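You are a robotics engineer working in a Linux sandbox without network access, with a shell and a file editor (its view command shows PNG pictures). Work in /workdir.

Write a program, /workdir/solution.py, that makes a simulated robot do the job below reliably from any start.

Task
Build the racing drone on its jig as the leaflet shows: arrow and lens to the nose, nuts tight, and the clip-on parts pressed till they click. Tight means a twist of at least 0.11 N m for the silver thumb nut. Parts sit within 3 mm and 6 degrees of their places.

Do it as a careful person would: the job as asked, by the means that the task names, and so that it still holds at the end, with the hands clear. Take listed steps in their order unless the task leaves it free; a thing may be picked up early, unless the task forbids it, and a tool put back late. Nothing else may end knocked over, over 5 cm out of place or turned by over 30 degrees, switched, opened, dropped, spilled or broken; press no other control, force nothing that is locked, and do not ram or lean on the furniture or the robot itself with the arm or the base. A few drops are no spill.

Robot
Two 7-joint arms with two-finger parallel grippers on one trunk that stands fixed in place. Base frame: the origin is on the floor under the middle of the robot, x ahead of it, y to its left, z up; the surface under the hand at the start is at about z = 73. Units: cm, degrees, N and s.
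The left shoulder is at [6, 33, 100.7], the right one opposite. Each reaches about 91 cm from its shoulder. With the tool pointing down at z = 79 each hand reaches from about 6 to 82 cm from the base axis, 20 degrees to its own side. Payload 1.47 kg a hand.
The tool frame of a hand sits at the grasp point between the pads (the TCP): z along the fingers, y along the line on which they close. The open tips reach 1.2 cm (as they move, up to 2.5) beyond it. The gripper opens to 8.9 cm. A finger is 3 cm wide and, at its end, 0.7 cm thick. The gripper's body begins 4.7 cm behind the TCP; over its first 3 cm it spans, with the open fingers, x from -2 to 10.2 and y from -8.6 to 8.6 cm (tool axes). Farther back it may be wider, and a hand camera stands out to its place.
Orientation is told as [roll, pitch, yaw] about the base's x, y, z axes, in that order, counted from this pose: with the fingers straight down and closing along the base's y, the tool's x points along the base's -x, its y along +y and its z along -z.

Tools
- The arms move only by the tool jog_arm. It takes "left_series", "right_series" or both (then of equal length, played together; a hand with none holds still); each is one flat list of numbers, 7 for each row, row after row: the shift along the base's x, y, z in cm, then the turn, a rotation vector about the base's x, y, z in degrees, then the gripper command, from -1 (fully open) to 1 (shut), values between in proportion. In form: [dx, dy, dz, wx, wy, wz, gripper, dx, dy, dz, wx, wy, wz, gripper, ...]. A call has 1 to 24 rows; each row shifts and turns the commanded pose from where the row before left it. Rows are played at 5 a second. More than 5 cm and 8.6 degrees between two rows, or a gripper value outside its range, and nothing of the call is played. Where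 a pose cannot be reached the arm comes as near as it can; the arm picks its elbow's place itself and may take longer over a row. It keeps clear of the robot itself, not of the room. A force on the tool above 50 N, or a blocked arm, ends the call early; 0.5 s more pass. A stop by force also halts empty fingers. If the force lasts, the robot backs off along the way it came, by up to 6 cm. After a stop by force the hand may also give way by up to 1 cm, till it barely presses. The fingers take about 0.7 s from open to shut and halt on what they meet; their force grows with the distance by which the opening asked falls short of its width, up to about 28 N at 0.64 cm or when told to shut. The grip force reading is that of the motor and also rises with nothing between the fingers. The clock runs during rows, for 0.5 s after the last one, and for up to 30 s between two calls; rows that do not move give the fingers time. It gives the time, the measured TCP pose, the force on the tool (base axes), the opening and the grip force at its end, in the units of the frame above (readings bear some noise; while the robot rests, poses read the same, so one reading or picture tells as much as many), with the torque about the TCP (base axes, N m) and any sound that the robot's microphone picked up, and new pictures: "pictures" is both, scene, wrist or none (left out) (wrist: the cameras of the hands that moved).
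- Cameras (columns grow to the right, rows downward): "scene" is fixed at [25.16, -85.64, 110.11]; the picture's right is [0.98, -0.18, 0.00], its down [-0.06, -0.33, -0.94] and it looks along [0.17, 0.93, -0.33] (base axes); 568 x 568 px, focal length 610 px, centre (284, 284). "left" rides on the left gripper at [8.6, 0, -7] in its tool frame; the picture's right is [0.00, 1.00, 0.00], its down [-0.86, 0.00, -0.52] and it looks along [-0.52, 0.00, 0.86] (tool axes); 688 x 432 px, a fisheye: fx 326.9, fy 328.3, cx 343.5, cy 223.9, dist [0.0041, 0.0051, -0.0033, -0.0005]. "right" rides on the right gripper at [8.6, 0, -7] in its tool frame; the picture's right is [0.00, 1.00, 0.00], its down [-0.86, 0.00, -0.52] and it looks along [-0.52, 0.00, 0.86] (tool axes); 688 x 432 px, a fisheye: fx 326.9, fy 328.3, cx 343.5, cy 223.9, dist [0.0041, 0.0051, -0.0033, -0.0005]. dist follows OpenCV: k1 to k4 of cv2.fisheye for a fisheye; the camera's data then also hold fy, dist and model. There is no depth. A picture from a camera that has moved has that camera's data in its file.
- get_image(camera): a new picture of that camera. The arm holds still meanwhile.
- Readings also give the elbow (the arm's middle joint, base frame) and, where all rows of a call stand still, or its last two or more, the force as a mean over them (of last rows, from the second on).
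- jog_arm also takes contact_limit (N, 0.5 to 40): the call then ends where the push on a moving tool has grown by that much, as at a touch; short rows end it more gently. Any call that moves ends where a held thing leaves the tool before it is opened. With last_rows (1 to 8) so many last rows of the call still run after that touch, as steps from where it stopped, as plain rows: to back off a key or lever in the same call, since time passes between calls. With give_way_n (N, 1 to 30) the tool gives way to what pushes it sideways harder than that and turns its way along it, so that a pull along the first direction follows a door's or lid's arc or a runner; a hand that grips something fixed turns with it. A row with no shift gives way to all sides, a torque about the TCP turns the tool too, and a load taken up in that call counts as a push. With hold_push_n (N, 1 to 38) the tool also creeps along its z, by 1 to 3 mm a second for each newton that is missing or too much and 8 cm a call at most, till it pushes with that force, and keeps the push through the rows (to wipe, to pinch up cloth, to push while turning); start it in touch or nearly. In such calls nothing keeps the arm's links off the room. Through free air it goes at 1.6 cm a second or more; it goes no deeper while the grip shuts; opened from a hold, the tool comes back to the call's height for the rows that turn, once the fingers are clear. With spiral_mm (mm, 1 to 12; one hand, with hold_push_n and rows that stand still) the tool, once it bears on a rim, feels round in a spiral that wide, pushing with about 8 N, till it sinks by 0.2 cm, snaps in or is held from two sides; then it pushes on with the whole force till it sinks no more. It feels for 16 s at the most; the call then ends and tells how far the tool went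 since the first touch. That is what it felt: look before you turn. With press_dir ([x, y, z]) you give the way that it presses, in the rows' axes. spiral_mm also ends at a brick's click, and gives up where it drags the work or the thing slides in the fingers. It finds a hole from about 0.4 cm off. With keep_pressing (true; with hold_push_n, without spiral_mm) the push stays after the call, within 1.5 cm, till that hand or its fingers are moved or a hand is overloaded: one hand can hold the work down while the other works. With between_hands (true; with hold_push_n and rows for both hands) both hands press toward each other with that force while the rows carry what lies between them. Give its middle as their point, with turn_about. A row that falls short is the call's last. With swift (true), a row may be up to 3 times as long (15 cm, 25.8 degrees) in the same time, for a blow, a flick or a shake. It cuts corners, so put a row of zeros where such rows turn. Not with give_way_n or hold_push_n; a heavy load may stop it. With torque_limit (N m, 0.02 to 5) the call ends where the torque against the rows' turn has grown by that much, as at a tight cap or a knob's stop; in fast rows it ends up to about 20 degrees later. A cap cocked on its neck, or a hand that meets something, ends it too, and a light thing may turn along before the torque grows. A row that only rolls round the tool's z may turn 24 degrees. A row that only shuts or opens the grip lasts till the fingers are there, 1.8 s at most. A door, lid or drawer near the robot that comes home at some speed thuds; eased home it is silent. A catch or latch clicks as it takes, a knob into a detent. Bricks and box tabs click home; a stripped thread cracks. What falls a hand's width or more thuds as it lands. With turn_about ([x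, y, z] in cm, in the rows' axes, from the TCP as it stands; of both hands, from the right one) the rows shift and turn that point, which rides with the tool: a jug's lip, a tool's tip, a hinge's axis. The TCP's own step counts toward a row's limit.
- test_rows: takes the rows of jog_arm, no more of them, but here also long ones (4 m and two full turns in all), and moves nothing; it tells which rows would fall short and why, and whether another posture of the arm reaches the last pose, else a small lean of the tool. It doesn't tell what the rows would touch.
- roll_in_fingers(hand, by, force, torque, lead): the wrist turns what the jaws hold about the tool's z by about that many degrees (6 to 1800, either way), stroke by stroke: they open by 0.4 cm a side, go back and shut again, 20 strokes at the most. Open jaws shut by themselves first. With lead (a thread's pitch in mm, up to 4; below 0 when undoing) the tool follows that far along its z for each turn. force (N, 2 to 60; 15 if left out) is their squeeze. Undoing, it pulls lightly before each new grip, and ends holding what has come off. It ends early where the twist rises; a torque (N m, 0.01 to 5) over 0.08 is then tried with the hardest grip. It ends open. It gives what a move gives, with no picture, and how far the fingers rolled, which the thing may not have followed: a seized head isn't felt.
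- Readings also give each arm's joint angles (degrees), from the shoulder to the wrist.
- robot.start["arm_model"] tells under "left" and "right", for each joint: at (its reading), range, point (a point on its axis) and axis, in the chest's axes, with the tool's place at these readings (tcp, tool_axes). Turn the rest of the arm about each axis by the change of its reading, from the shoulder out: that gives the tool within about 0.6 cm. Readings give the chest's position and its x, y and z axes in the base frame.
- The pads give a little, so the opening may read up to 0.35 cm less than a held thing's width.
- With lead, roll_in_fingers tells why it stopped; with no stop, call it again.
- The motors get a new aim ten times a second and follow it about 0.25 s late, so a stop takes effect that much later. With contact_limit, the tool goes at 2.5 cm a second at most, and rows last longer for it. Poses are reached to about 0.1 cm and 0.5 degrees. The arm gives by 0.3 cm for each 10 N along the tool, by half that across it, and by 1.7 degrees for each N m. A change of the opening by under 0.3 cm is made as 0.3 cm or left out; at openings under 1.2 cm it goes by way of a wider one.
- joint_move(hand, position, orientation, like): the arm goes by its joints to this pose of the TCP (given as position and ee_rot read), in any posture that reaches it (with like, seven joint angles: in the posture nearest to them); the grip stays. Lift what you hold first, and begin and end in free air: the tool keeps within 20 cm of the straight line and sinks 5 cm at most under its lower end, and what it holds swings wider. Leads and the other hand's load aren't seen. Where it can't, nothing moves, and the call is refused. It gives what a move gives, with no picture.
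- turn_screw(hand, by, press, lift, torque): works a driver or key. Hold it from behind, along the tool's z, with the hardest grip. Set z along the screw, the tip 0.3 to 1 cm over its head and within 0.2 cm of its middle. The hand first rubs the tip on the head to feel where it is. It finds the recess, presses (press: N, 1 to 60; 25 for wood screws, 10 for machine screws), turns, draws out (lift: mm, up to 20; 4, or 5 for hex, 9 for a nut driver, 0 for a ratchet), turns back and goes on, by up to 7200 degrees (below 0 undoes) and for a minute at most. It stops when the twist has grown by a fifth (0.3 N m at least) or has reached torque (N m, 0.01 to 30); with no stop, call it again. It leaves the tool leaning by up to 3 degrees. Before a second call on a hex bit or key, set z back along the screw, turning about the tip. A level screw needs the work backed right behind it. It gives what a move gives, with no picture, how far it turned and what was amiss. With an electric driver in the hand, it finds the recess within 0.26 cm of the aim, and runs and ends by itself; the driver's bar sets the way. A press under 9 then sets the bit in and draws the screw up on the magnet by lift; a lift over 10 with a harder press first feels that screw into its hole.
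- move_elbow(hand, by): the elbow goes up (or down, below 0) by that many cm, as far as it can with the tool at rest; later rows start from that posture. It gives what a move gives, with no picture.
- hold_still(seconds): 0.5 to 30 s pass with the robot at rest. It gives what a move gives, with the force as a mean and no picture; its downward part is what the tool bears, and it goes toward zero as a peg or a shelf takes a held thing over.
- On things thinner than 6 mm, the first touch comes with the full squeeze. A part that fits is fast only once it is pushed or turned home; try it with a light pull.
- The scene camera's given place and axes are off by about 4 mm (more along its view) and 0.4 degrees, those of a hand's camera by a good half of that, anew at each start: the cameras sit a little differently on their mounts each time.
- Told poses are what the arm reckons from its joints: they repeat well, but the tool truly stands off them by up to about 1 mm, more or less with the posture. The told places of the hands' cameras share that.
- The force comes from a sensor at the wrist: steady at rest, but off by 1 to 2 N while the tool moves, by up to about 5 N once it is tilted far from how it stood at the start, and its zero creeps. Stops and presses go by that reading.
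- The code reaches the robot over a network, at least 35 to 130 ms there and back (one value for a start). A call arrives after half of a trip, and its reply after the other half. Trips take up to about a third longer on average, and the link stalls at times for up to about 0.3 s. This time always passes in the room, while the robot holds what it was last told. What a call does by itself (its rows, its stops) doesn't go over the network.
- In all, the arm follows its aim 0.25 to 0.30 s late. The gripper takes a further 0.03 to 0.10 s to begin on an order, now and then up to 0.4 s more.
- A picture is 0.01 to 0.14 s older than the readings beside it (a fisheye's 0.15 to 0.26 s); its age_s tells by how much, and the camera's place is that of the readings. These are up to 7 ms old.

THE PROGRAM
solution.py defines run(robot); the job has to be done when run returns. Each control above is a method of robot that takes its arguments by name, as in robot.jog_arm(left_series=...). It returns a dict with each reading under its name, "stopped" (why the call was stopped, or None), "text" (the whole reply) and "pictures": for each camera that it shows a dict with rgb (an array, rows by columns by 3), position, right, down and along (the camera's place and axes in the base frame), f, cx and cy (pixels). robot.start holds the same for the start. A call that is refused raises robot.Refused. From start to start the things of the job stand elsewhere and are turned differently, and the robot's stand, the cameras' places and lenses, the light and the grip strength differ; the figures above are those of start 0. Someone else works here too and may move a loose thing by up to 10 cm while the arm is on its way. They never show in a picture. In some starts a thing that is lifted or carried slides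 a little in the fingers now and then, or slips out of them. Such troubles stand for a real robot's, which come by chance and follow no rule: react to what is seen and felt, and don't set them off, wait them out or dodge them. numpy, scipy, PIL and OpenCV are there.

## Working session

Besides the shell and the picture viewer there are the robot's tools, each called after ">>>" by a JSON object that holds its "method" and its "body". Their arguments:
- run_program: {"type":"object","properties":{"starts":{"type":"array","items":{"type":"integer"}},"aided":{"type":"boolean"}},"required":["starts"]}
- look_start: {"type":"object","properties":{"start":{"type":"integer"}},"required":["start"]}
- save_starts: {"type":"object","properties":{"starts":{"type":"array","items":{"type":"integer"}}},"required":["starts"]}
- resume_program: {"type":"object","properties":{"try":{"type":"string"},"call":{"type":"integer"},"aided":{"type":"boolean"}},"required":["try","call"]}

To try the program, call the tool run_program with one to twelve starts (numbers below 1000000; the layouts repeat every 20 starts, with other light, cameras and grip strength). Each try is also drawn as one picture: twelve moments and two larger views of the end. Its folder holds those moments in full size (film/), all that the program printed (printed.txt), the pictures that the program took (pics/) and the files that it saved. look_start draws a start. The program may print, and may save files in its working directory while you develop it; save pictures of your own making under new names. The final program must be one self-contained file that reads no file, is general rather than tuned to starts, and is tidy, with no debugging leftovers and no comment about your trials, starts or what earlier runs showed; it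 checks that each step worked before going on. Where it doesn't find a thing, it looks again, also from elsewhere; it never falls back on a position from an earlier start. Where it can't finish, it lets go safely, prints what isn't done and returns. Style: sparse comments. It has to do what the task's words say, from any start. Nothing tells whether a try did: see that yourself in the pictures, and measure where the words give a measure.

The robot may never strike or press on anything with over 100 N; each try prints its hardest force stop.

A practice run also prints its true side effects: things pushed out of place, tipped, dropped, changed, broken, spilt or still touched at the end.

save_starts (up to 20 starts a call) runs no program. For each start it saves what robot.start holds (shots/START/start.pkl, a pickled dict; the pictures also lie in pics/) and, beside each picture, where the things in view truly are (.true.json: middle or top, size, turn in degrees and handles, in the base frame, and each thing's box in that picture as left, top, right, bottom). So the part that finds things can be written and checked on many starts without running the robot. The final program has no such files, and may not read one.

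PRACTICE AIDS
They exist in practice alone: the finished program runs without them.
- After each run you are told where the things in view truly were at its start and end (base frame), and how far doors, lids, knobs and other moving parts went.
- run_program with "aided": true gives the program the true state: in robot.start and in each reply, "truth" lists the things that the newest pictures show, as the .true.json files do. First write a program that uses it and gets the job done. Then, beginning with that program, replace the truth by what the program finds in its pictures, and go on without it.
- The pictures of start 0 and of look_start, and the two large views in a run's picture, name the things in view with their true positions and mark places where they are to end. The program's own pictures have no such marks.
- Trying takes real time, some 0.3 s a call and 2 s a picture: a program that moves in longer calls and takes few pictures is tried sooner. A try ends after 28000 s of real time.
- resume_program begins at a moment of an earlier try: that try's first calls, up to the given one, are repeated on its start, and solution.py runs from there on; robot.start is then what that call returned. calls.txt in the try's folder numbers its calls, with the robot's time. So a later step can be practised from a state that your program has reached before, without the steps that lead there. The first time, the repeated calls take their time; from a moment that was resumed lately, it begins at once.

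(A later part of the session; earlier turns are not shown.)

```bash
cd /workdir && cat src/f_task.py
```

```text
# ---------------------------------------------------------------- the job

LOOSE = [0.5, 0.5, 0.5, 1, 1, 3]
HIGH, CLEAR = 14.0, 9.5
NUT_TORQUE, NUT_PITCH = 0.16, 0.8


class Bench:
    def __init__(self, robot):
        self.readings = dict(robot.start)
        self.hands = [Hand(robot, self.readings, side) for side in ('left', 'right')]
        self.active = None
        self.level = 73.0
        self.table = self.jig = None
        self.loose, self.built, self.fixed, self.tried, self.upset = [], [], [], [], set()
        self.steps = leaflet_steps()

    # ------------------------------------------------------------ getting about

    def park(self, hand):
        return pose([22, 60 * np.sign(hand.shoulder[1]), self.level + 36], tool(180))

    def use(self, hand):
        if self.active not in (None, hand):
            self.swing(self.active, self.park(self.active))
        self.active = hand

    def height(self, T, bulk):
        return carry(T, bulk)[:, 2].min() - self.level

    def raised(self, T, bulk, height=CLEAR):
        """The pose, or the nearest above it at which all of the bulk is this high over the table."""
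        return shifted(T, Z * max(0.0, height - self.height(T, bulk)))

    def leaflet_room(self, T, bulk):
        return 9.0 if self.table is None else self.table.leaflet.clearance(carry(T, bulk)).min()

    def route(self, hand, start, goal, bulk, height=CLEAR):
        """Up, across and down to the goal, round or over the leaflet."""
        up, over = self.raised(start, bulk, height), self.raised(goal, bulk, height)
        back = [shifted(T, -heading(hand.bearing(T)) * max(hand.distance(T) - 40, 0)) for T in (up, over)]
        high = [self.raised(T, bulk, height + 24) for T in (up, over)]
        for via in ([], back[:1], back[1:], back, high):
            stops = [up] + via + [over]
            across = [self.raised(T, bulk, height) for a, b in zip(stops, stops[1:]) for T in hand.path(a, b)]
            if all(self.leaflet_room(T, bulk) > 2.0 for T in across[:-1]):
                break
        poses = hand.path(start, up) + [up] if up[2, 3] > start[2, 3] + 0.3 else []
        return poses + across + ([over] + hand.path(over, goal) if over[2, 3] > goal[2, 3] + 0.01 else [])

    def travel(self, hand, goal, height=CLEAR):
        if not hand.follow(self.route(hand, hand.aim, goal, hand.bulk(), height), rest=2):
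            raise Trouble('the arm was stopped on its way')

    def swing(self, hand, goal):
        """Takes the empty hand to a pose high over the table, by its joints where that way is clear."""
        self.use(hand)
        bulk = hand.bulk()
        if self.height(hand.T, bulk) < HIGH - 0.7:
            hand.go(self.raised(hand.aim, bulk, HIGH))
        first, last = hand.read('joint angles'), hand.posture(goal)
        way = [] if last is None else [hand.forward(q)[0] for q in np.linspace(first, last, 14)]
        if way and all(self.leaflet_room(T, bulk) > 3 and self.height(T, bulk) > 11 for T in way):
            if hand.jump(goal):
                return
        self.travel(hand, goal, HIGH)

    def look_down(self, hand, spot, height):
        """A picture with the spot well in view, clear of the fingers."""
        for yaw, pitch in ((180, 15), (180, 31), (135, 15), (225, 15), (90, 15), (270, 15)):
            R = tool(yaw, pitch)
            T = pose(np.r_[spot[:2], self.level + height] - R @ CAMERA, R)
            if hand.posture(T) is not None and hand.distance(T) > 17 and self.leaflet_room(T, hand.bulk()) > 1:
                self.swing(hand, T)
                return hand.look()
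        return None

    def look_aslant(self, spot):
        hand = self.nearest(spot)
        return self.look_down(hand, spot + 9 * Y, 22) or self.look_down(hand, spot - 9 * Y, 22)

    def nearest(self, spot):
        return min(self.hands, key=lambda hand: norm((hand.shoulder - spot)[:2]))

    # ------------------------------------------------------------ looking

    def screens(self, view, things=(), load=None):
        out = [(fingers(view.gap), view.tcp, 0.12)] + [(t.kind.shape, t.T, 0.08) for t in things]
        return out + ([(load.kind.shape, view.tcp @ load.T, 0.12)] if load else [])

    def match(self, shape, view, guess, sigma, spans, screens=()):
        """Fits the shape after a search that reaches as far as spans along and about the guess's axes."""
        start, spans = guess, np.array(spans, float)
        for scale, width in ((1.0, 2.5), (0.25, 1.2)):
            outline = Outline(view, shape, start, screens, 250)
            if len(outline.points):
                start = nudged(start, search([outline], np.c_[spans, spans / ([7] * 3 + [4] * 3)] * scale, width))
        return Fit(shape, [view], guess, sigma, lambda _: screens, start)

    def find_jig(self):
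        for x, y in ((52, 8), (40, 8), (64, 8), (52, 30), (52, -15)):
            view = self.look_down(self.nearest(np.array([x, y, 0])), (x, y), 42)
            found = sightings([view], self.level, [JIG]) if view else []
            if found and found[0].score > 0.4:
                self.jig = Thing(JIG, self.match(JIG.shape, view, found[0].T, [1, 1, 0.02, 0.01, 0.01, 5],
                                                 flat(0.8, 6), self.screens(view)).T)
                return
        raise Trouble('the jig is not to be seen')

    def feel_table(self, hand):
        """The table's height beside the jig, as this arm reckons it."""
        space = self.table.space(self.others(None))
        places = np.dstack([self.table.xy, np.full(space.shape, self.level)])[::4, ::4][space[::4, ::4] > 3]
        hand.order, bulk = 1.5, hand.bulk(1.5)
        tried = []
        for place in sorted(places, key=lambda p: norm(p - self.jig.place) + 0.3 * hand.distance(pose(p))):
            T = self.raised(pose(place, tool(hand.bearing(pose(place)) + 180)), bulk, 0)
            if any(norm(place - p) < 6 for p in tried) or self.room(hand, T, 1.5, self.others(None)) < 1:
                continue
            self.swing(hand, self.raised(T, bulk, HIGH))
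            hand.go(shifted(T, Z * 4.5))
            touched = hand.lower(6, [4, 4.5, 5, 5.5], 3)
            level = self.level + self.height(hand.T, hand.bulk())
            hand.go(self.raised(T, bulk, HIGH))
            tried.append(place)
            if (touched and level < self.level + 0.3) or len(tried) > 2:
                return level
        return self.level

    def calibrate(self, hand):
        """Finds how the camera sits on the hand, from the jig seen from several sides and from its own fingers."""
        jig = pose([*self.jig.place[:2], self.feel_table(hand)], yaw_of(self.jig.T))
        hand.open(WIDEST)
        views = []
        for twist, pitch in ((-135, 0), (-70, 20), (0, 0), (0, 40), (70, 20), (135, 0)):
            R = tool(hand.bearing(jig) + 180 + twist, pitch)
            T = pose(carry(jig, [0, 0, 2]) - R @ (CAMERA + 23 * rot(Y * 10) @ SIGHT), R)
            T = self.raised(T, hand.bulk(), HIGH)
            if hand.reaches(T) and self.leaflet_room(T, hand.bulk()) > 2:
                self.swing(hand, T)
                views.append(hand.look())
        hand.jig, told = jig, hand.mount
        for reach in (0.8, 0.2):
            fits = [(v, self.match(JIG.shape, v, hand.jig, LOOSE, flat(reach, 2), self.screens(v)), None, [0.04, 0.06])
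                    for v in views]
            fits += [(v, self.match(fingers(v.gap), v, v.tcp, [0.1] * 3 + [0.3] * 3, flat(0.15, 0)), v.tcp, [0.07, 0.2])
                     for v in views if reach < 0.5]
            terms = [(v.tcp @ told, inv(v.cam) @ fit.T, known,
                      np.linalg.inv(np.linalg.cholesky(fit.cov + np.diag(np.repeat(noise, 3) ** 2))))
                     for v, fit, known, noise in fits if fit.support > 0.45]

            def misses(x):
                return np.hstack([weight @ offset(nudged(cam, x[:6]) @ seen, nudged(jig, x[6:]) if at is None else at)
                                  for cam, seen, at, weight in terms] + [x / ([0.3] * 6 + [1, 1, 0.02, 0.03, 0.03, 2])])

            x = least_squares(misses, np.zeros(12), loss='soft_l1', diff_step=1e-4).x
            hand.mount, hand.jig = nudged(told, x[:6]), nudged(jig, x[6:] * [1, 1, 1, 0, 0, 1])
            self.note('cal', hand.side, len(terms), x[:6], hand.jig[:3, 3], jig[2, 3].round(2), np.sqrt(np.mean(misses(x) ** 2)).round(2))

    def survey(self):
        """Looks over the whole table, and from other places too if that doesn't show all the parts still to go in."""
        wanted = Counter(step.kind.name for step in self.steps if step.part is None)
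        kinds = [kind for name in wanted for kind in rests(name)]
        views, found = [], []
        rounds = ([(11, -36), (-13, -36), (-13, -12), (11, -12), (11, 12), (-13, 12), (-13, 36), (11, 36)],
                  [(0, 46), (18, 24), (-2, 24), (-20, 24), (-20, 0), (19, 0), (18, -24), (-2, -24), (-20, -24), (0, -46)])
        for spots, height in zip(rounds, (42, 34)):
            spots = carry(self.jig.T, np.c_[spots, np.zeros(len(spots))])
            new = [self.look_down(self.nearest(spot), spot, height) for spot in spots]
            new = [view for view in new if view]
            views += new
            if self.table is None:
                self.table = Table(views, self.level, self.jig.T)
            self.table.update(views)
            found = sorted(found + sightings(new, self.level, kinds), key=lambda t: -t.score)
            self.loose = self.table.sort_out(found, wanted, [self.jig] + self.built)
            for thing in self.loose:
                self.note('refine', thing, self.refine(thing.view, thing, 0.8))
            for name in self.upset & set(wanted):
                self.find_fallen(name, wanted[name], views)
            if sum(thing.score > 0.5 for thing in self.loose) == sum(wanted.values()):
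                break
        self.note('survey', len(self.loose), 'of', sum(wanted.values()), len(views))

    def find_fallen(self, name, count, views):
        """Looks closely at what may be such a part, however it lies, until all of them are found."""
        doubtful = [t for t in self.loose if t.kind.name == name and t.score < 0.7]
        self.loose = [t for t in self.loose if t not in doubtful]
        missing = count - sum(t.kind.name == name for t in self.loose)
        found = doubtful + sightings(views, self.level, rests(name, True)[1:]) if missing else []
        for thing in self.table.sort_out(found, {name: 5}, self.others(None)):
            view = missing and self.look_aslant(thing.middle)
            if view and self.spot(view, thing) and self.table.sort_out([thing], {name: 1}, self.others(None)):
                self.loose.append(Thing(thing.kind, thing.T))
                missing -= 1

    def start(self):
        for hand in self.hands:
            hand.open(WIDEST)
            if not hand.jump(self.park(hand)):
                self.travel(hand, self.park(hand))
        self.find_jig()
        self.survey()
        for hand in self.hands[::-1]:
            self.calibrate(hand)
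        self.jig.T = nudged(self.hands[0].jig, offset(self.hands[0].jig, self.hands[1].jig) / 2)
        self.level = self.table.level = self.jig.T[2, 3]
        for thing in self.loose:
            thing.T = shifted(thing.T, Z * (self.level - thing.place[2]))
            self.refine(thing.view, thing, 0.5)
            thing.view = None

    # ------------------------------------------------------------ choosing a grip

    def effort(self, hand, T):
        return max(abs(hand.distance(T) - 46) - 12, 0) / 6 + max(abs(hand.twist(T)) - 100, 0) / 25

    def room(self, hand, T, gap, things):
        """The fingers' clearance at this pose; below 0 if the hand can't get there."""
        bulk = hand.bulk(gap)
        if not (hand.reaches(T) and hand.reaches(self.raised(T, bulk))) or self.leaflet_room(T, bulk) < 1.0:
            return -1.0
        if self.height(T, BODY.corners) < 1.0:
            return -1.0
        tips, body = hand_clearance(T, gap, things)
        return tips if body > 0.5 else -1.0

    def others(self, thing):
        return [t for t in self.loose + self.fixed + self.built + [self.jig] if t is not thing]

    def pick_cost(self, hand, thing, grip):
        """How awkward it is to take the thing with this grip; None if that can't be done."""
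        tries = sum(h is hand and g is grip and norm(place - thing.place) < 2 for h, g, place in self.tried)
        room = self.room(hand, thing.lying @ grip.T, grip.width + 1.0, self.others(thing))
        return None if room < 0.1 or tries > 1 else 4 * max(0.8 - room, 0) + tries

    def overhang(self, thing, T):
        """What it costs that the thing, at this pose, reaches out over parts that are still to be picked up."""
        points = carry(T, thing.kind.shape.cloud)[:, None, :2]
        gaps = [np.linalg.norm(points - t.cloud[:, :2], axis=-1).min() for t in self.loose
                if t is not thing and norm(t.place - T[:3, 3]) < t.kind.radius + thing.kind.radius + 4]
        return 3 * max(0, 3 - min(gaps, default=3))

    def has_room(self, hand, grip, step, T):
        """Whether the hand can be at this pose to put the step's part in."""
        key = hand, grip, T.tobytes()
        if key not in step.roomy:
            step.roomy[key] = self.room(hand, T, grip.width + 0.4, self.built + [self.jig]) > -0.3
        return step.roomy[key]

    def holds(self, thing, direct):
        """The hands and grips that can take the thing, the easiest first."""
        holds = [(self.effort(hand, thing.lying @ grip.T) + grip.cost, hand, grip)
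                 for hand in self.hands for grip in GRIPS[thing.kind] if grip.direct or not direct]
        holds = [(cost, self.pick_cost(hand, thing, grip), hand, grip) for cost, hand, grip in holds]
        holds = [(cost + extra, hand, grip, None) for cost, extra, hand, grip in holds if extra is not None]
        return sorted(holds, key=lambda hold: hold[0])

    def choose(self, thing, step):
        """The easiest (cost, hand, grip, goal) that takes the thing straight to its place or rights it, or None."""
        if thing.kind.better:
            return next(iter(self.holds(thing, True)), None)
        base = step.host.part.T if step.host else self.jig.T
        options, overhangs = [], [self.overhang(thing, base @ goal) for goal in step.goals]
        for hand, grip in product(self.hands, (g for g in GRIPS[thing.kind] if g.direct)):
            pick = thing.lying @ grip.T
            effort, twist = self.effort(hand, pick) + abs(grip.pitch) / 3, hand.twist(pick)
            for goal, overhang in zip(step.goals, overhangs):
                put = base @ goal @ inv(thing.kind.lies) @ grip.T
                cost = effort + self.effort(hand, put) + overhang + abs(twist - hand.twist(put)) / 300
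                options.append((cost, hand, grip, goal, put))
        best, extra = None, {}
        for cost, hand, grip, goal, put in sorted(options, key=lambda o: o[0]):
< truncated lines 276-320 >
....place, thing.kind.radius * (1 + upset) + reach + 2, 0.12)
        options = [(0, thing)]
        for kind in rests(thing.kind.name, upset):
            found = [t for yaw in np.arange(0.0, kind.period, 7.5)
                     for t in plan.find(kind, 0.25, [yaw]) if norm(t.middle - thing.middle) < reach]
            for t in found:
                t.score -= 0.05 * norm(t.middle - thing.middle)
            found = sorted(found, key=lambda t: -t.score)[:36 if upset else 12]
            found = [t for t in found if t.score > 0.6 * found[0].score]
            if kind.better and kind is thing.kind:
                found.append(Thing(kind, thing.T))
            fits = [(self.refine(view, t, 0.8), t) for t in found]
            options += sorted(fits, key=lambda fit: fit[0] + 0.5 * fit[1].score)[-1:]
        support, best = max(options, key=lambda fit: fit[0] + 0.04 * (fit[1].kind is thing.kind))
        self.note('spot', best, support, options)
        if support > 0.4:
            was = yaw_of(thing.lying)
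            thing.T = pose(best.place, was + wrap(yaw_of(best.lying) - was, best.kind.period)) @ best.kind.lies
            thing.kind = best.kind
        return support > 0.4

    def refine(self, view, thing, reach):
        """Fits a lying thing's edges to the view; returns the share of them that match."""
        kind = thing.kind
        fit = self.match(kind.lying_shape, view, thing.lying, [reach, reach, 0.03, 0.1, 0.1, 6],
                         flat(reach, 0 if kind.period == 1 else 8), self.screens(view))
        if fit.support > 0.3:
            thing.T = pose(fit.T[:3, 3], yaw_of(fit.T)) @ kind.lies
        return fit.likeness if kind.name in self.upset else fit.support

    def note(self, *args):
        pass

    def pick(self, hand, thing, grip, target):
        """Takes the thing, for the hand to go on to the target; returns False if a close look calls for another plan."""
        planned = Thing(thing.kind, thing.T)
        try:
            self.swing(hand, self.raised(thing.lying @ grip.T, hand.bulk(WIDEST), HIGH))
        except Trouble:
            self.tried += [(hand, grip, thing.place)] * 2
            raise
        if hand.gap < WIDEST - 0.3:
            hand.open(WIDEST)
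        if not self.spot(hand.look(), thing):
            raise Trouble(f'the {thing.kind.name} is no longer where it was')
        change = offset(planned.lying, thing.lying)
        if thing.kind is not planned.kind or norm(change[:3]) > 1.0 or abs(change[5]) > 15:
            return False
        self.tried.append((hand, grip, thing.place))
        T = thing.lying @ grip.T
        hand.order = gap = min(grip.width + 1.0, WIDEST)
        bulk = hand.bulk(gap)
        loaded = np.vstack([bulk, carry(inv(T), thing.cloud)])
        if not hand.can_follow(hand.path(hand.aim, T) + self.route(hand, T, target, loaded)):
            self.tried.append(self.tried[-1])
            return False
        if not hand.settle(self.raised(T, bulk, max(4.2, thing.cloud[:, 2].max() - self.level + 0.8)), within=0.1):
            raise Trouble('the hand met something')
        floor, rise = shifted(T, -Z * self.height(T, bulk)), 0.0
        if min(hand_clearance(floor, gap, self.others(None))) > 0.05:
            depth = hand.aim[2, 3] - floor[2, 3]
            hand.lower(depth + 0.45, [depth], 3)
            rise = hand.T[2, 3] - floor[2, 3]
            self.note('touch', hand, rise, offset(floor, hand.T))
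            if rise > 0.3:
                raise Trouble('the fingers met something')
        elif hand.lower(hand.aim[2, 3] - T[2, 3], [], 3):
            raise Trouble('the fingers met something')
        hand.go(shifted(T, Z * rise))
        load = Thing(thing.kind, inv(shifted(hand.T, -Z * rise)) @ thing.T)
        hand.shut()
        self.note('grip', hand, load.T, inv(grip.T) @ thing.kind.lies)
        slack = 2 if thing.kind.better else 1
        if abs(hand.gap - grip.width) > 0.25 * slack or self.see_load(hand.look(), load) > 0.5 * slack:
            raise Trouble(f'the grip on the {thing.kind.name} is amiss')
        self.loose.remove(thing)
        self.table.vacate(thing)
        if thing.kind is CLAMP_ON_BLOCK:
            self.fixed = [Thing(BLOCK, thing.lying)]
        hand.load, hand.width, load.home = load, grip.width, (thing, T)
        return True

    def see_load(self, view, load):
        """Finds how the part sits in the fingers now; returns by about how many cm that has changed."""
        middle = pose((0, 0, tip_reach(view.gap) - 0.5))
        shape = Shape().add(load.kind.shape, inv(middle) @ load.T)
        guess, screens = view.tcp @ middle, self.screens(view)
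        near = self.match(shape, view, guess, [0.12, 0.1, 0.04, 0.5, 0.6, 1.5], flat(0.3, 1.5), screens)
        wide = self.match(shape, view, guess, [0.6, 0.1, 0.6, 0.7, 8, 1.5], [1.0, 0, 1.0, 0, 12, 0], screens)
        self.note('load', near, offset(guess, near.T), wide, offset(guess, wide.T))
        fit = wide if wide.support > near.support + 0.22 else near
        if fit.support < 0.25:
            return 9.0
        load.T = inv(view.tcp) @ fit.T @ inv(middle) @ load.T
        if load.kind is ANTENNA:
            # Its round head may roll between the fingers.
            spins = [Fit(load.kind.shape, [view], view.tcp @ load.T @ pose(turn=float(angle)), [0.03] * 3 + [0.2, 0.2, 3],
                         lambda _: screens) for angle in range(-30, 31, 5)]
            load.T = inv(view.tcp) @ max(spins, key=lambda spin: spin.support).T
        change = offset(guess, fit.T)
        return norm(change[[0, 2]]) + abs(change[4]) / 25

    def put_down(self, hand, thing, T):
        """Sets the load down with the hand at this pose, where it is to lie as this thing."""
        T = self.raised(T, hand.bulk(), 0)
        self.travel(hand, shifted(T, Z * 4))
        hand.lower(5.0, [4], 4)
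        if hand.T[2, 3] > T[2, 3] + 0.9:
            self.table.bare &= ~self.table.footprint([thing])
            raise Trouble(f"the {thing.kind.name} won't go down on the table")
        self.let_go(hand)
        self.loose.append(thing)

    def let_go(self, hand):
        hand.open(max(hand.gap, hand.width) + 0.6 if hand.order == 0 else hand.gap)
        hand.go(self.raised(hand.aim, hand.bulk(), CLEAR + 1), rest=2)
        hand.open(WIDEST)

    def move(self, thing, kind, step):
        """Lays the thing down elsewhere as this kind; tells whether there was a way to."""
        for _, hand, grip, _ in self.holds(thing, kind is thing.kind.better)[:4]:
            place = self.clearing(hand, thing, grip, kind, step)
            if place:
                self.note('fetch', thing.kind.name, hand.side, grip.pitch, grip.short, thing.place, place[0].place, kind is thing.kind.better)
                if self.pick(hand, thing, grip, place[1]):
                    self.put_down(hand, *place)
                return True
        return False

    def prepare(self, thing, step):
        """Rights a thing that can't go straight in, or moves it to a better place; tells whether there was a way to."""
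        kinds = [thing.kind.better, thing.kind] if thing.kind.better else rests(thing.kind.name)[:1]
        return any(self.move(thing, kind, step) for kind in kinds)

    # ------------------------------------------------------------ putting a part in

    def see_base(self, hand, view, step):
        """The pose of the jig or part that takes this step's part, as this view shows it."""
        jig = self.match(JIG.shape, view, hand.jig, [0.12, 0.12, 0.08, 0.12, 0.12, 0.2], flat(0.2, 0),
                         self.screens(view, self.built, hand.load))
        self.note('jig', jig, offset(hand.jig, jig.T))
        if step.host is None:
            return jig.T
        host = step.host.part
        guess = jig.T @ inv(self.jig.T) @ host.T
        fit = self.match(host.kind.shape, view, guess, [0.06, 0.06, 0.03, 0.3, 0.3, 0.6], flat(0.15, 0),
                         self.screens(view, [t for t in self.built if t is not host], hand.load))
        self.note('host', fit, offset(guess, fit.T))
        return fit.T

    def insert(self, hand, step, goal):
        """Lowers the held part over its post or into its socket and presses it home; returns its place as seen."""
        entry, name, held = step.entries[0], step.kind.name, hand.load.T
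        seat = (hand.jig @ inv(self.jig.T) @ step.host.part.T if step.host else hand.jig) @ goal

        def over(height):
            return seat @ pose((0, 0, height)) @ inv(hand.load.T)

        def left():
            return carry(inv(seat) @ hand.T, hand.load.T[:3, 3])[2]

        hover = entry + max(2.0, norm(split_turn(over(0))[1]) / 6)
        self.travel(hand, over(hover))
        upright = norm(split_turn(over(0))[1]) < 20
        for attempt, (ahead, aside) in enumerate(((0, 0), (1, 0), (-1, 0), (0, 1), (0, -1), (2, 0), (-2, 0))):
            view = hand.look()
            slide = self.see_load(view, hand.load)
            room = self.room(hand, over(0), hand.width + 0.4, self.built + [self.jig])
            if slide > (0.18 if step.regrips < 2 else 5) or (room < -0.5 and norm(offset(held, hand.load.T)[3:]) > 4):
                step.regrips += 1
                raise Trouble(f'the {name} has slid in the fingers')
            seat = self.see_base(hand, view, step) @ goal
            across = hand.T[:3, 1] * [1, 1, 0]
            hand.settle(shifted(over(entry + 0.5), 0.13 * (ahead * np.cross(across, Z) + aside * across)),
                        hand.load.T[:3, 3])
            self.note('aligned', offset(seat, hand.T @ hand.load.T))
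            clicks, start = hand.clicks, left()
            hand.lower(start + 0.45, [start - z for z in step.entries + [step.stop]], 5)
            self.note('lowered', offset(seat, hand.T @ hand.load.T), hand.force)
            on_rim = upright and (step.clips or attempt > 1)
            if step.stop + (0.07 if step.clips else 0.2) < left() < entry + (0.2 if on_rim else -0.08):
                hand.feel_in()
                self.note('felt', offset(seat, hand.T @ hand.load.T), hand.force)
                if left() > step.stop + 0.15:
                    hand.lower(left() + 0.45, [left() - step.stop], 8)
            if step.clips and left() < step.stop + 0.15:
                for force in (15, 24, 33):
                    if hand.clicks == clicks:
                        hand.press(force)
                        self.note('pressed', force, hand.clicks - clicks, offset(seat, hand.T @ hand.load.T), hand.force)
                hand.press(2)
            if hand.clicks > clicks if step.clips else left() < step.stop + 0.2:
                return seat
            hand.go(shifted(hand.aim, Z * (entry + 0.6 - left())))
            hand.go(over(hover), rest=2)
        raise Trouble(f"the {name} won't go on")

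    def screw(self, hand):
        """Runs the nut down its thread, until it twice won't turn under more than the twist that is asked for."""
        hand.load, rolled, stops = None, 0.0, 0
        while stops < 2 and rolled < 4000:
            reply = hand.call('roll_in_fingers', hand=hand.side, by=60 if stops else 1800, force=15,
                              torque=NUT_TORQUE, lead=NUT_PITCH)
            hand.aim, hand.order = hand.T, hand.gap
            rolled += max(reply.get('fingers rolled', 0), 30)
            stops = stops + 1 if 'twist' in (reply['stopped'] or '') else 0
        self.note('rolled', rolled)
        return stops == 2

    def is_in_place(self, hand, kind, seat):
        for turn in (0, 60, -60):
            if turn:
                T = self.raised(pose(seat[:3, 3], rot(Z * turn) @ tool(hand.bearing(seat) + 180)), hand.bulk(), HIGH)
                self.travel(hand, T)
            view = hand.look()
            fit = self.match(kind.shape, view, seat, [0.3, 0.3, 0.2, 1, 1, 3], flat(0.5, 4), self.screens(view, self.built))
            miss = offset(seat, fit.T)
            self.note('check', fit, miss)
            if fit.support > 0.3 and norm(miss[:3]) < 0.4 and abs(miss[5]) < 6:
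                return True
        return False

    def install(self, step):
        """Puts one of the step's parts in, or else moves one to a place from which that can be done."""
        name = step.kind.name
        things = sorted((t for t in self.loose if t.kind.name == name), key=lambda t: norm(t.place - self.jig.place))
        for thing in things:
            choice = not thing.kind.better and self.choose(thing, step)
            if choice:
                break
        else:
            if not any(self.prepare(thing, step) for thing in things):
                raise Trouble(f'no {name} is within reach')
            return
        _, hand, grip, goal = choice
        self.note('step', name, hand.side, grip.pitch)
        target = (step.host.part.T if step.host else self.jig.T) @ goal
        if not self.pick(hand, thing, grip, target @ inv(thing.kind.lies) @ grip.T):
            return
        seat = self.insert(hand, step, goal)
        fast = step.kind is not NUT or self.screw(hand)
        self.let_go(hand)
        if not (self.is_in_place(hand, step.kind, seat) and fast):
            raise Trouble(f"the {name} doesn't sit as it should")
        step.part = Thing(step.kind, target)
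        self.built.append(step.part)

    def set_aside(self, hand):
        """Puts a held part back where it was taken; tells whether it lies there as before."""
        try:
            if hand.load:
                self.put_down(hand, *hand.load.home)
                return True
        except Trouble as trouble:
            print(trouble)
        if hand.load:
            hand.lower(self.height(hand.T, hand.bulk()) + 1, [], 4)
        self.let_go(hand)
        return False

    def complete(self, step):
        self.tried, troubles = [], Counter()
        for _ in range(16):
            try:
                self.install(step)
            except Trouble as trouble:
                print(trouble)
                self.note('TROUBLE', trouble)
                troubles[str(trouble)] += 1
                self.upset.add(step.kind.name)
                known = self.set_aside(self.active)
                if troubles[str(trouble)] > 4:
                    break
                if not known:
                    self.survey()
            if step.part:
                return
        raise Trouble(f'the {step.kind.name} could not be put in')

    def finish(self):
        if self.active:
            self.set_aside(self.active)
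            self.swing(self.active, self.park(self.active))


def run(robot):
    bench = Bench(robot)
    try:
        bench.start()
        for step in bench.steps:
            bench.complete(step)
    except Trouble as trouble:
        print(trouble)
    try:
        bench.finish()
    except Trouble as trouble:
        print(trouble)
    missing = [step.kind.name for step in bench.steps if step.part is None]
    print('Not done: ' + ', '.join(missing) if missing else 'The drone is built.')
```

```bash
cd /workdir && sed -n 274,323p src/f_task.py
```

```text
        best, extra = None, {}
        for cost, hand, grip, goal, put in sorted(options, key=lambda o: o[0]):
            if best and cost >= best[0]:
                break
            if (hand, grip) not in extra:
                extra[hand, grip] = self.pick_cost(hand, thing, grip)
            if extra[hand, grip] is None or (best and cost + extra[hand, grip] >= best[0]):
                continue
            if self.has_room(hand, grip, step, put):
                best = cost + extra[hand, grip], hand, grip, goal
        return best

    def clearing(self, hand, thing, grip, kind, step):
        """Where on the bare table the hand can lay the thing down as this kind, if possible so that it can go in
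        from there: the thing as it will lie, and the hand's pose."""
        others, righting = self.others(thing), kind is thing.kind.better
        space = self.table.space(others)
        places = np.dstack([self.table.xy, np.full(space.shape, self.level)])[::8, ::8][space[::8, ::8] > 2.5]
        middle = kind.lying_shape.cloud.mean(0) * [1, 1, 0]
        held = inv(thing.kind.lies) @ grip.T @ pose(turn=rot(Y * grip.short * righting))
        bulk = np.vstack([fingers(grip.width).corners, carry(inv(grip.T), thing.kind.lying_shape.corners)])
        costs = [abs(hand.distance(pose(p)) - 46) + 0.6 * norm(p - self.jig.place) for p in places]
        tried = []
        for place in places[np.argsort(costs)]:
            if len(tried) > 25 or any(norm(place - p) < 5 for p in tried):
                continue
            things = [Thing(kind, pose(place, float(yaw)) @ pose(-middle) @ kind.lies) for yaw in range(0, 360, 45)]
            things = [t for t in things if space[tuple(self.table.cells(t.cloud).T)].min() > 1.5
                      and self.table.leaflet.clearance(t.cloud).min() > 3 and self.table.within(t.cloud[:, :2], 4).all()]
            tried += [place] if things else []
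            options = []
            for laid in things:
                T = shifted(laid.T @ held, -Z * self.height(laid.T @ held, bulk))
                if self.room(hand, T, grip.width + 1.0, others) > 0.5:
                    choice = self.choose(laid, step)
                    if choice or righting:
                        options.append(((choice[0] if choice else 99) + self.effort(hand, T), laid, T))
            if options:
                return min(options, key=lambda o: o[0])[1:]
        return None

    # ------------------------------------------------------------ taking a part

    def spot(self, view, thing, reach=4.0):
        """Updates a loose thing's pose from a close view; tells whether it is still there."""
        upset = thing.kind.name in self.upset
        plan = Plan([view], self.level, thing.place, thing.kind.radius * (1 + upset) + reach + 2, 0.12)
        options = [(0, thing)]
        for kind in rests(thing.kind.name, upset):
            found = [t for yaw in np.arange(0.0, kind.period, 7.5)
```

```bash
cd /workdir && cat src/b_parts.py
```

```text
# ---------------------------------------------------------------- the kit
# Each part's origin is at its underside, with x towards the nose.

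POST, PIN, MOTOR = 2.7, 1.525, 7.46
PLATE_TOP, POST_TIP, PIN_TIP, SHAFT_TIP = 1.667, 6.8, 4.55, 3.1
NOSE_SOCKET, TAIL_SOCKET, SOCKET_DEPTH = 5.8, -5.82, 0.52


def square(half):
    return rectangle(-half, half, -half, half)


def corner_patch(a, b, inner, outer):
    return rectangle(*sorted((a * inner, a * outer)), *sorted((b * inner, b * outer)))


def walls(shape, x, a, b, thick, z0, z1):
    for r in (rectangle(x - a - thick, x - a, -b, b), rectangle(x + a, x + a + thick, -b, b),
              rectangle(x - a - thick, x + a + thick, b, b + thick),
              rectangle(x - a - thick, x + a + thick, -b - thick, -b)):
        shape.block(r, z0, z1)


def jig_shape():
    s = Shape(0.2).prism(rounded(square(9.92), 0.9), 0, 0.38, 'grey', 'tb')
    for a, b in CORNERS:
        s.prism(circle(1.07, a * 7.99, b * 7.99), 0.38, PLATE_TOP, 'dark')
        s.mark(circle(0.11, a * 2.5, b * 9.0, 8), 0.585, 'dark')
        s.block(circle(0.3, a * POST, b * POST, 6), PLATE_TOP, POST_TIP)
        s.block(circle(0.2, a * PIN, b * PIN, 6), PLATE_TOP, PIN_TIP)
        s.block(rectangle(*sorted((a * 4.6, a * 6.9)), *sorted((b * 2.0, b * 2.6))), 0.3, PLATE_TOP + 0.3)
    for a in (1, -1):
        s.block(rectangle(*sorted((a * 7.4, a * 8.1)), -1.55, 1.55), 0.3, PLATE_TOP + 0.3)
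    plate = rounded(mirrored([[7.525, 2.02], [4.12, 2.02], [3.45, 3.49]]), 0.5)
    s.prism(plate, PLATE_TOP - 0.25, PLATE_TOP, 'dark', 't', False)
    s.block(square(3.33), PLATE_TOP - 0.25, PLATE_TOP).block(rectangle(-7.2, 7.2, -3.1, 3.1), 0.3, PLATE_TOP - 0.25)
    rim = PLATE_TOP + SOCKET_DEPTH
    for tone, x, a, b in (('orange', NOSE_SOCKET, 1.11, 1.4), ('green', TAIL_SOCKET, 1.0, 1.0)):
        s.prism(rectangle(x - a - 0.19, x + a + 0.19, -b - 0.19, b + 0.19), PLATE_TOP, rim, tone, 'tbv', False)
        s.prism(rectangle(x - a, x + a, -b, b)[::-1], PLATE_TOP, rim, tone, 'tb', False)
        walls(s, x, a, b, 0.19, PLATE_TOP, rim)
    return s


def arm_shape(colour):
    """The origin is the post hole, and x points to the motor."""
    outline = np.array([[-2.43, -0.65], [1.4, -0.74], [6.0, -0.6], [6.0, 0.6], [1.4, 0.74], [-2.43, 0.65]])
    ends = rounded(outline, 0.35)
    s = Shape().prism(np.vstack([ends[:4], outline[1:5], ends[-4:]]), 0, 0.5, 'dark')
    s.rows = [row for row in s.rows if row[0] < 5.7]
    s.prism(circle(1.45, MOTOR), 0, 0.5, 'dark', 'b').block(circle(1.3, MOTOR, 0, 8), 0.5, 0.85)
    s.prism(circle(1.335, MOTOR), 0.85, 2.08, colour).block(circle(0.3, MOTOR, 0, 6), 2.08, SHAFT_TIP)
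    s.prism(rectangle(3.15, 4.26, -0.45, 0.45), 0.5, 0.72, colour, 'tb')
    return s.mark(circle(0.28, 0, 0, 16), 0.5, 'any').mark(circle(0.2, -1.662, 0, 12), 0.5, 'any')


def clamp_shape():
    ear = np.array([[2.387, 1.2], [3.376, 2.02], [3.376, 3.2]])
    s = Shape().prism(rounded(mirrored(np.vstack([ear, ear[::-1, ::-1]])), 0.65), 0, 0.3, 'yellow', 'tbv', False)
    s.block(square(2.35), 0, 0.3)
    for a, b in CORNERS:
        s.block(corner_patch(a, b, 2.1, 3.25), 0, 0.3)
        s.mark(circle(0.28, a * POST, b * POST, 16), 0.3, 'any').mark(circle(0.2, a * PIN, b * PIN, 12), 0.3, 'any')
    return s


def board_shape(colour):
    s = Shape().prism(rounded(square(2.045), 0.3), 0.34, 0.5, 'purple' if colour == 'purple' else 'teal')
    for a, b in CORNERS:
        s.prism(circle(0.425, a * PIN, b * PIN, 16), 0.5, 0.8, 'any' if colour == 'purple' else 'orange')
        s.mark(circle(0.195, a * PIN, b * PIN, 12), 0.8, 'dark').block(circle(0.425, a * PIN, b * PIN, 8), 0, 0.34)
    if colour == 'purple':
        half = [[0.79, 0.83], [0.79, 0.32], [0.0, 0.32]]
        return s.mark([[1.82, 0]] + half + [[x, -y] for x, y in half[::-1]], 0.5, 'bright')
    return s.prism(rectangle(-1.6, 1.6, -1.0, 1.0), 0.5, 0.8, 'bright', 'tb')


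def pod_shape():
    s = Shape().prism(rounded(rectangle(-0.985, 0.985, -1.28, 1.28), 0.25), 0, 2.63, 'orange', 'tbvc')
    return s.prism(circle(0.655), 0.5, 1.88, 'dark', frame=pose((0, 0, 1.4), rot(Y * 75)))


def antenna_shape():
    s = Shape().prism(rounded(square(0.89), 0.25), 0, 1.9, 'green')
    return s.prism(circle(0.245, sides=12), 1.9, 4.23, 'dark', 'v').prism(circle(0.697), 4.23, 5.95, 'green')


def deck_shape():
    outline = rounded(mirrored([[4.185, 1.7], [3.39, 2.25], [3.39, 3.39], [2.07, 3.39], [1.16, 2.39]]), 0.3)
    s = Shape().prism(outline, 2.8, 3.07, 'dark', 'tbv', False)
    s.block(rectangle(-3.38, 3.38, -2.38, 2.38), 2.8, 3.07).block(rectangle(-4.15, 4.15, -1.7, 1.7), 2.8, 3.07)
    for a, b in CORNERS:
        s.block(corner_patch(a, b, 1.9, 3.35), 2.8, 3.07)
        s.prism(circle(0.455, a * POST, b * POST, 16), 0, 2.8, 'purple', 'bv')
        s.mark(circle(0.285, a * POST, b * POST, 16), 3.07, 'dark')
    walls(s, 0, 3.76, 1.51, 0.25, 3.07, 3.35)
    return s.mark(rectangle(-3.755, 3.755, -1.505, 1.505), 3.35, 'any')


def nut_shape():
    s = Shape(0.08).prism(circle(0.87), 0.35, 1.3, 'any', 'tbvc').prism(circle(0.55), 0, 0.35, 'any', 'v')
    return s.mark(circle(0.252, sides=16), 1.3, 'dark').mark(circle(0.252, sides=16), 0, 'dark', pose(turn=DOWN))


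def battery_shape():
    outline = rounded(rectangle(-3.665, 3.665, -1.415, 1.415), 0.22)
    s = Shape(0.16).prism(outline, 0.02, 3.0, 'yellow', 'tc', False).prism(outline, 0.02, 3.0, 'any', 'b', False)
    s.prism(rounded(rectangle(-3.7, 3.7, -1.45, 1.45), 0.24), 0.2, 2.8, 'yellow', 'v')
    return s.block(rectangle(-3.55, 3.55, -1.3, 1.3), 0, 3.0)


def propeller_shape(colour):
    s = Shape().prism(circle(0.69), 0, 1.1, colour, 'bv').prism(circle(0.665), 1.1, 1.38, 'any', 'tv')
    s.mark(circle(0.455), 1.6, 'any').block(circle(0.5, sides=8), 1.38, 1.6)
    span = [1.0, 2.0, 3.2, 4.5, 5.5, 6.28]
    low = np.c_[span, [0.25, 0.36, 0.52, 0.66, 0.84, 0.67], [0.33, 0.24, 0.21, 0.25, 0.3, 0.48]]
    high = np.c_[span, [-0.29, -0.52, -0.78, -0.89, -0.77, -0.31], [0.64, 0.72, 0.73, 0.69, 0.66, 0.61]]
    edge = np.vstack([high, low[::-1]])
    edge = edge if colour == 'red' else edge[::-1] * [1, -1, 1]
    for angle in (0.0, 120.0, 240.0):
        blade = pose(turn=angle)
        rim = carry(blade, edge)
        for a, b in zip(rim, rim[1:]):
            s.edge(a, b, Z, unit(np.cross(b - a, Z)), colour, 2)
        s.block([[0.7, -0.25], [3.6, -0.75], [6.25, -0.65], [6.25, 0.65], [3.6, 0.75], [0.7, 0.25]], 0.4, 0.6, blade)
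    return s


def ring(radius, z, count=8, x=0.0):
    return np.c_[circle(radius, x, 0, count), np.full(count, z)]


def dots(xs, ys, z):
    return np.array([(x, y, z) for x in xs for y in ys], float)


def spun(points, times):
    return np.vstack([carry(pose(turn=360.0 * k / times), points) for k in range(times)])


class Kind:
    """A sort of part, as it lies. spots lists the colours it shows from above; a colour with - is one it doesn't
    show there. A part that has fallen over has a better way to lie, into which one turn of the hand brings it."""

    def __init__(self, name, shape, period, spots, lies=np.eye(4), better=None):
        self.name, self.shape, self.period, self.spots, self.lies = name, shape, period, spots, lies
        self.better = better
        self.lying_shape = Shape().add(shape, lies)
        self.radius = float(np.linalg.norm(self.lying_shape.corners[:, :2], axis=1).max())


def fallen_kind(better, side, centre, colour):
    """The part fallen on this side; its centre is over the origin, and x points to what should be its top."""
    down, height = better.shape.settled(unit(side))
    across = unit(np.cross(better.lies[2, :3], down))
    lies = pose((0, 0, height), np.array([np.cross(down, across), across, -down]))
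    lies = shifted(lies, -carry(lies, centre) * [1, 1, 0])
    kind = Kind(better.name, better.shape, 1 if better.name == 'nut' and down[2] > 0.99 else 360, [], lies, better)
    inside = np.vstack([0.6 * s[2] + 0.4 * s[2].mean(0) for s in kind.lying_shape.solids])
    inside = np.unique(np.c_[np.rint(inside[:, :2] / 0.3) * 0.3, np.rint(inside[:, 2] * 2) / 2], axis=0)
    around = dots(np.arange(-14, 14.0), np.arange(-14, 14.0), 0)
    gaps = np.linalg.norm(around[:, None, :2] - kind.lying_shape.cloud[:, :2], axis=-1).min(1)
    kind.spots = [('odd', inside[::len(inside) // 40 + 1]), ('-odd', around[(gaps > 0.9) & (gaps < 1.7)]),
                  (colour, ring(0.3, round(2 * carry(lies, centre)[2]) / 2))]
    return kind


def arm_kind(colour):
    return Kind(colour + ' arm', arm_shape(colour), 360, [
        (colour, np.vstack([ring(1.05, 2, 8, MOTOR), dots([3.7], [0], 0.5)])),
        ('dark', dots([-2, -1, 0.7, 1.5, 2.3, 5], [-0.3, 0.3], 0.5)),
        ('-dark', np.vstack([dots([-1.5, 0.5, 2.5, 4], [-1.4, 1.4], 0.5), dots([-3.2], [-0.3, 0, 0.3], 0.5)]))])


def clamp_kind(height):
    z = height + 0.3
    return Kind('clamp plate', clamp_shape(), 90, [
        ('yellow', spun(dots([1, 2], [0, 2], z), 4)), ('yellow', spun([[3.1, 2.4, z], [2.4, 3.1, z]], 4)),
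        ('-yellow', spun([[3, 0.6, z], [3, -0.6, z], [3.9, 2.7, z], [3.9, -2.7, z]], 4))], pose((0, 0, height)))


def propeller_kind(colour):
    blade = dots([1.8, 2.6, 3.4, 4.2, 5.0, 5.7], [-0.2, 0.1], 0.5)
    return Kind(colour + ' propeller', propeller_shape(colour), 120, [
        (colour, carry(pose(turn=angle), blade)) for angle in (0.0, 120.0, 240.0)] + [
        ('-' + colour, spun(np.vstack([dots([-2, -4], [0], 0.5), dots([4], [-1.6, 1.6], 0.5)]), 3))])


JIG = Kind('jig', jig_shape(), 360, [
    ('orange', np.vstack([dots([4.6, 7.0], [-1, 0, 1], 2), dots([5.3, 6.3], [-1.5, 1.5], 2)])),
    ('green', np.vstack([dots([-4.75, -6.9], [-0.6, 0.6], 2), dots([-5.3, -6.3], [-1.1, 1.1], 2)])),
    ('dark', dots([-3.5, -0.5, 0.5, 3.5], [-0.7, 0.7], 1.5)),
    ('pale', np.vstack([dots([-9, -5, 0, 5, 9], [-5.5, 5.5], 0.5), dots([-5, 0, 5], [-9, 9], 0.5)]))])
ARMS = {colour: arm_kind(colour) for colour in ('red', 'blue')}
PROPELLERS = {colour: propeller_kind(colour) for colour in ('red', 'blue')}
CLAMP, CLAMP_ON_BLOCK = clamp_kind(0.0), clamp_kind(1.2)
BLOCK = Kind('block', Shape().block(square(1.5), 0, 1.2), 90, [])
SPEED = Kind('speed board', board_shape('green'), 180, [
    ('green', dots([-0.7, 0, 0.7], [-1.25, 1.25], 0.5)), ('-plain', spun(dots([1.75], [-1.5, 0, 1.5], 0.5), 4)),
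    ('-green', dots([-1.2, 0, 1.2], [-0.5, 0.5], 1)), ('golden', dots([-PIN, PIN], [-PIN, PIN], 1)),
    ('plain', spun(dots([2.7], [-1.3, 1.3], 0.5), 4))])
FLIGHT = Kind('flight board', board_shape('purple'), 360, [
    ('purple', np.vstack([dots([-0.7, 0, 0.7], [-1.2, 1.2], 0.5), dots([1.7], [-0.75, 0.75], 0.5)])),
    ('-purple', dots([0.3, 0.7, 1.1], [0], 0.5)), ('-light', dots([-0.5, -0.8], [0], 0.5)),
    ('light', dots([0.4, 0.7, 1.0], [0], 0.5)), ('plain', spun(dots([2.7], [-1.3, 1.3], 0.5), 4))])
POD = Kind('camera pod', pod_shape(), 360, [
    ('orange', dots([-0.6, 0, 0.6], [-0.9, 0, 0.9], 2.5)), ('dark', dots([1.35, 1.6], [-0.25, 0.25], 2)),
    ('-orange', np.vstack([dots([-0.5, 0.5], [-2, 2], 1.5), dots([-1.8, 1.8], [-0.8, 0.8], 1.5)])),
    ('plain', ring(3.2, 0))])
ANTENNA = Kind('antenna', antenna_shape(), 360, [
    ('green', dots([-2.7, -2.1, -1.4], [-0.65, 0, 0.65], 1.5)), ('green', dots([1.6, 2.1, 2.6], [-0.35, 0.35], 1)),
    ('dark', dots([-0.5, 0, 0.5], [0], 1)),
    ('-green', np.vstack([dots([0], [-0.8, 0.8], 1), dots([1.7, 2.5], [-1, 1], 1), dots([-3.6, 3.6], [0], 1)])),
    ('plain', dots([-2, 0, 2], [-2.2, 2.2], 0))], pose((-3, 0, 0.89), rot(Y * 90)))
DECK = Kind('deck', deck_shape(), 180, [
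    ('dark', dots([-3.7, -2, 0, 2, 3.7], [-1.2, 1.2], 3)), ('dark', dots([-2.7, 2.7], [-2.2, 2.2, -3.1, 3.1], 3)),
    ('-dark', np.vstack([dots([-0.6, 0.6], [-3.2, 3.2], 3), dots([-2.7, 2.7], [-4.2, 4.2], 3)])),
    ('-dark', dots([-5, 5], [-2.5, 0, 2.5], 3))])
NUT = Kind('nut', nut_shape(), 1, [
    ('pit', dots([0], [0], 1.25)), ('pale', ring(0.6, 1.25)), ('plain', ring(1.9, 0)), ('-pale', ring(1.4, 1.25))])
BATTERY = Kind('battery', battery_shape(), 180, [
    ('yellow', dots([-3.2, -1.6, 0, 1.6, 3.2], [-1, 1], 3)), ('yellow', dots([-3.2, 0, 3.2], [-1, 1], 0)),
    ('-yellow', np.vstack([dots([-2.5, 0, 2.5], [-2.1, 2.1], z) for z in (0, 3)] + [dots([-4.4, 4.4], [0], 3)]))])


@lru_cache(maxsize=None)
def finger_shape(gap):
    """Both fingers with their links, in the tool's frame."""
    s = Shape()
    for side in (1, -1):
        finger = pose((0, side * gap / 2, tip_reach(gap) + 0.05), np.array([side * X, -Z, side * Y]).T)
        s.prism(rounded(rectangle(-1.52, 1.52, 0.16, 3.8), 0.3), 0, 0.21, 'dark', frame=finger)
        s.prism(rounded(rectangle(-1.57, 1.57, 0, 4.0), 0.45), 0.21, 0.68, 'dark', solid=False, frame=finger)
        s.block(rectangle(-1.55, 1.55, 0, 4.0), 0.21, 0.68, finger)
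        s.block(rectangle(-1.15, 1.15, 1.3, 4.5), 0.6, 1.25, finger)
        s.block(rectangle(-1.9, 1.9, 3.6, 8), 0.1, 3.5, finger)
    return s


def fingers(gap):
    return finger_shape(round(float(gap), 2))


BODY = Shape().block(rectangle(-3.8, 3.8, -6.5, 6.5), -18, -4.7).block(rectangle(-7, 0, -3.5, 3.5), -16, -8)
BODY.block(rectangle(0, 10.6, -1.8, 1.8), -15, -5.2).block(circle(6, sides=8), -34, -15)
```

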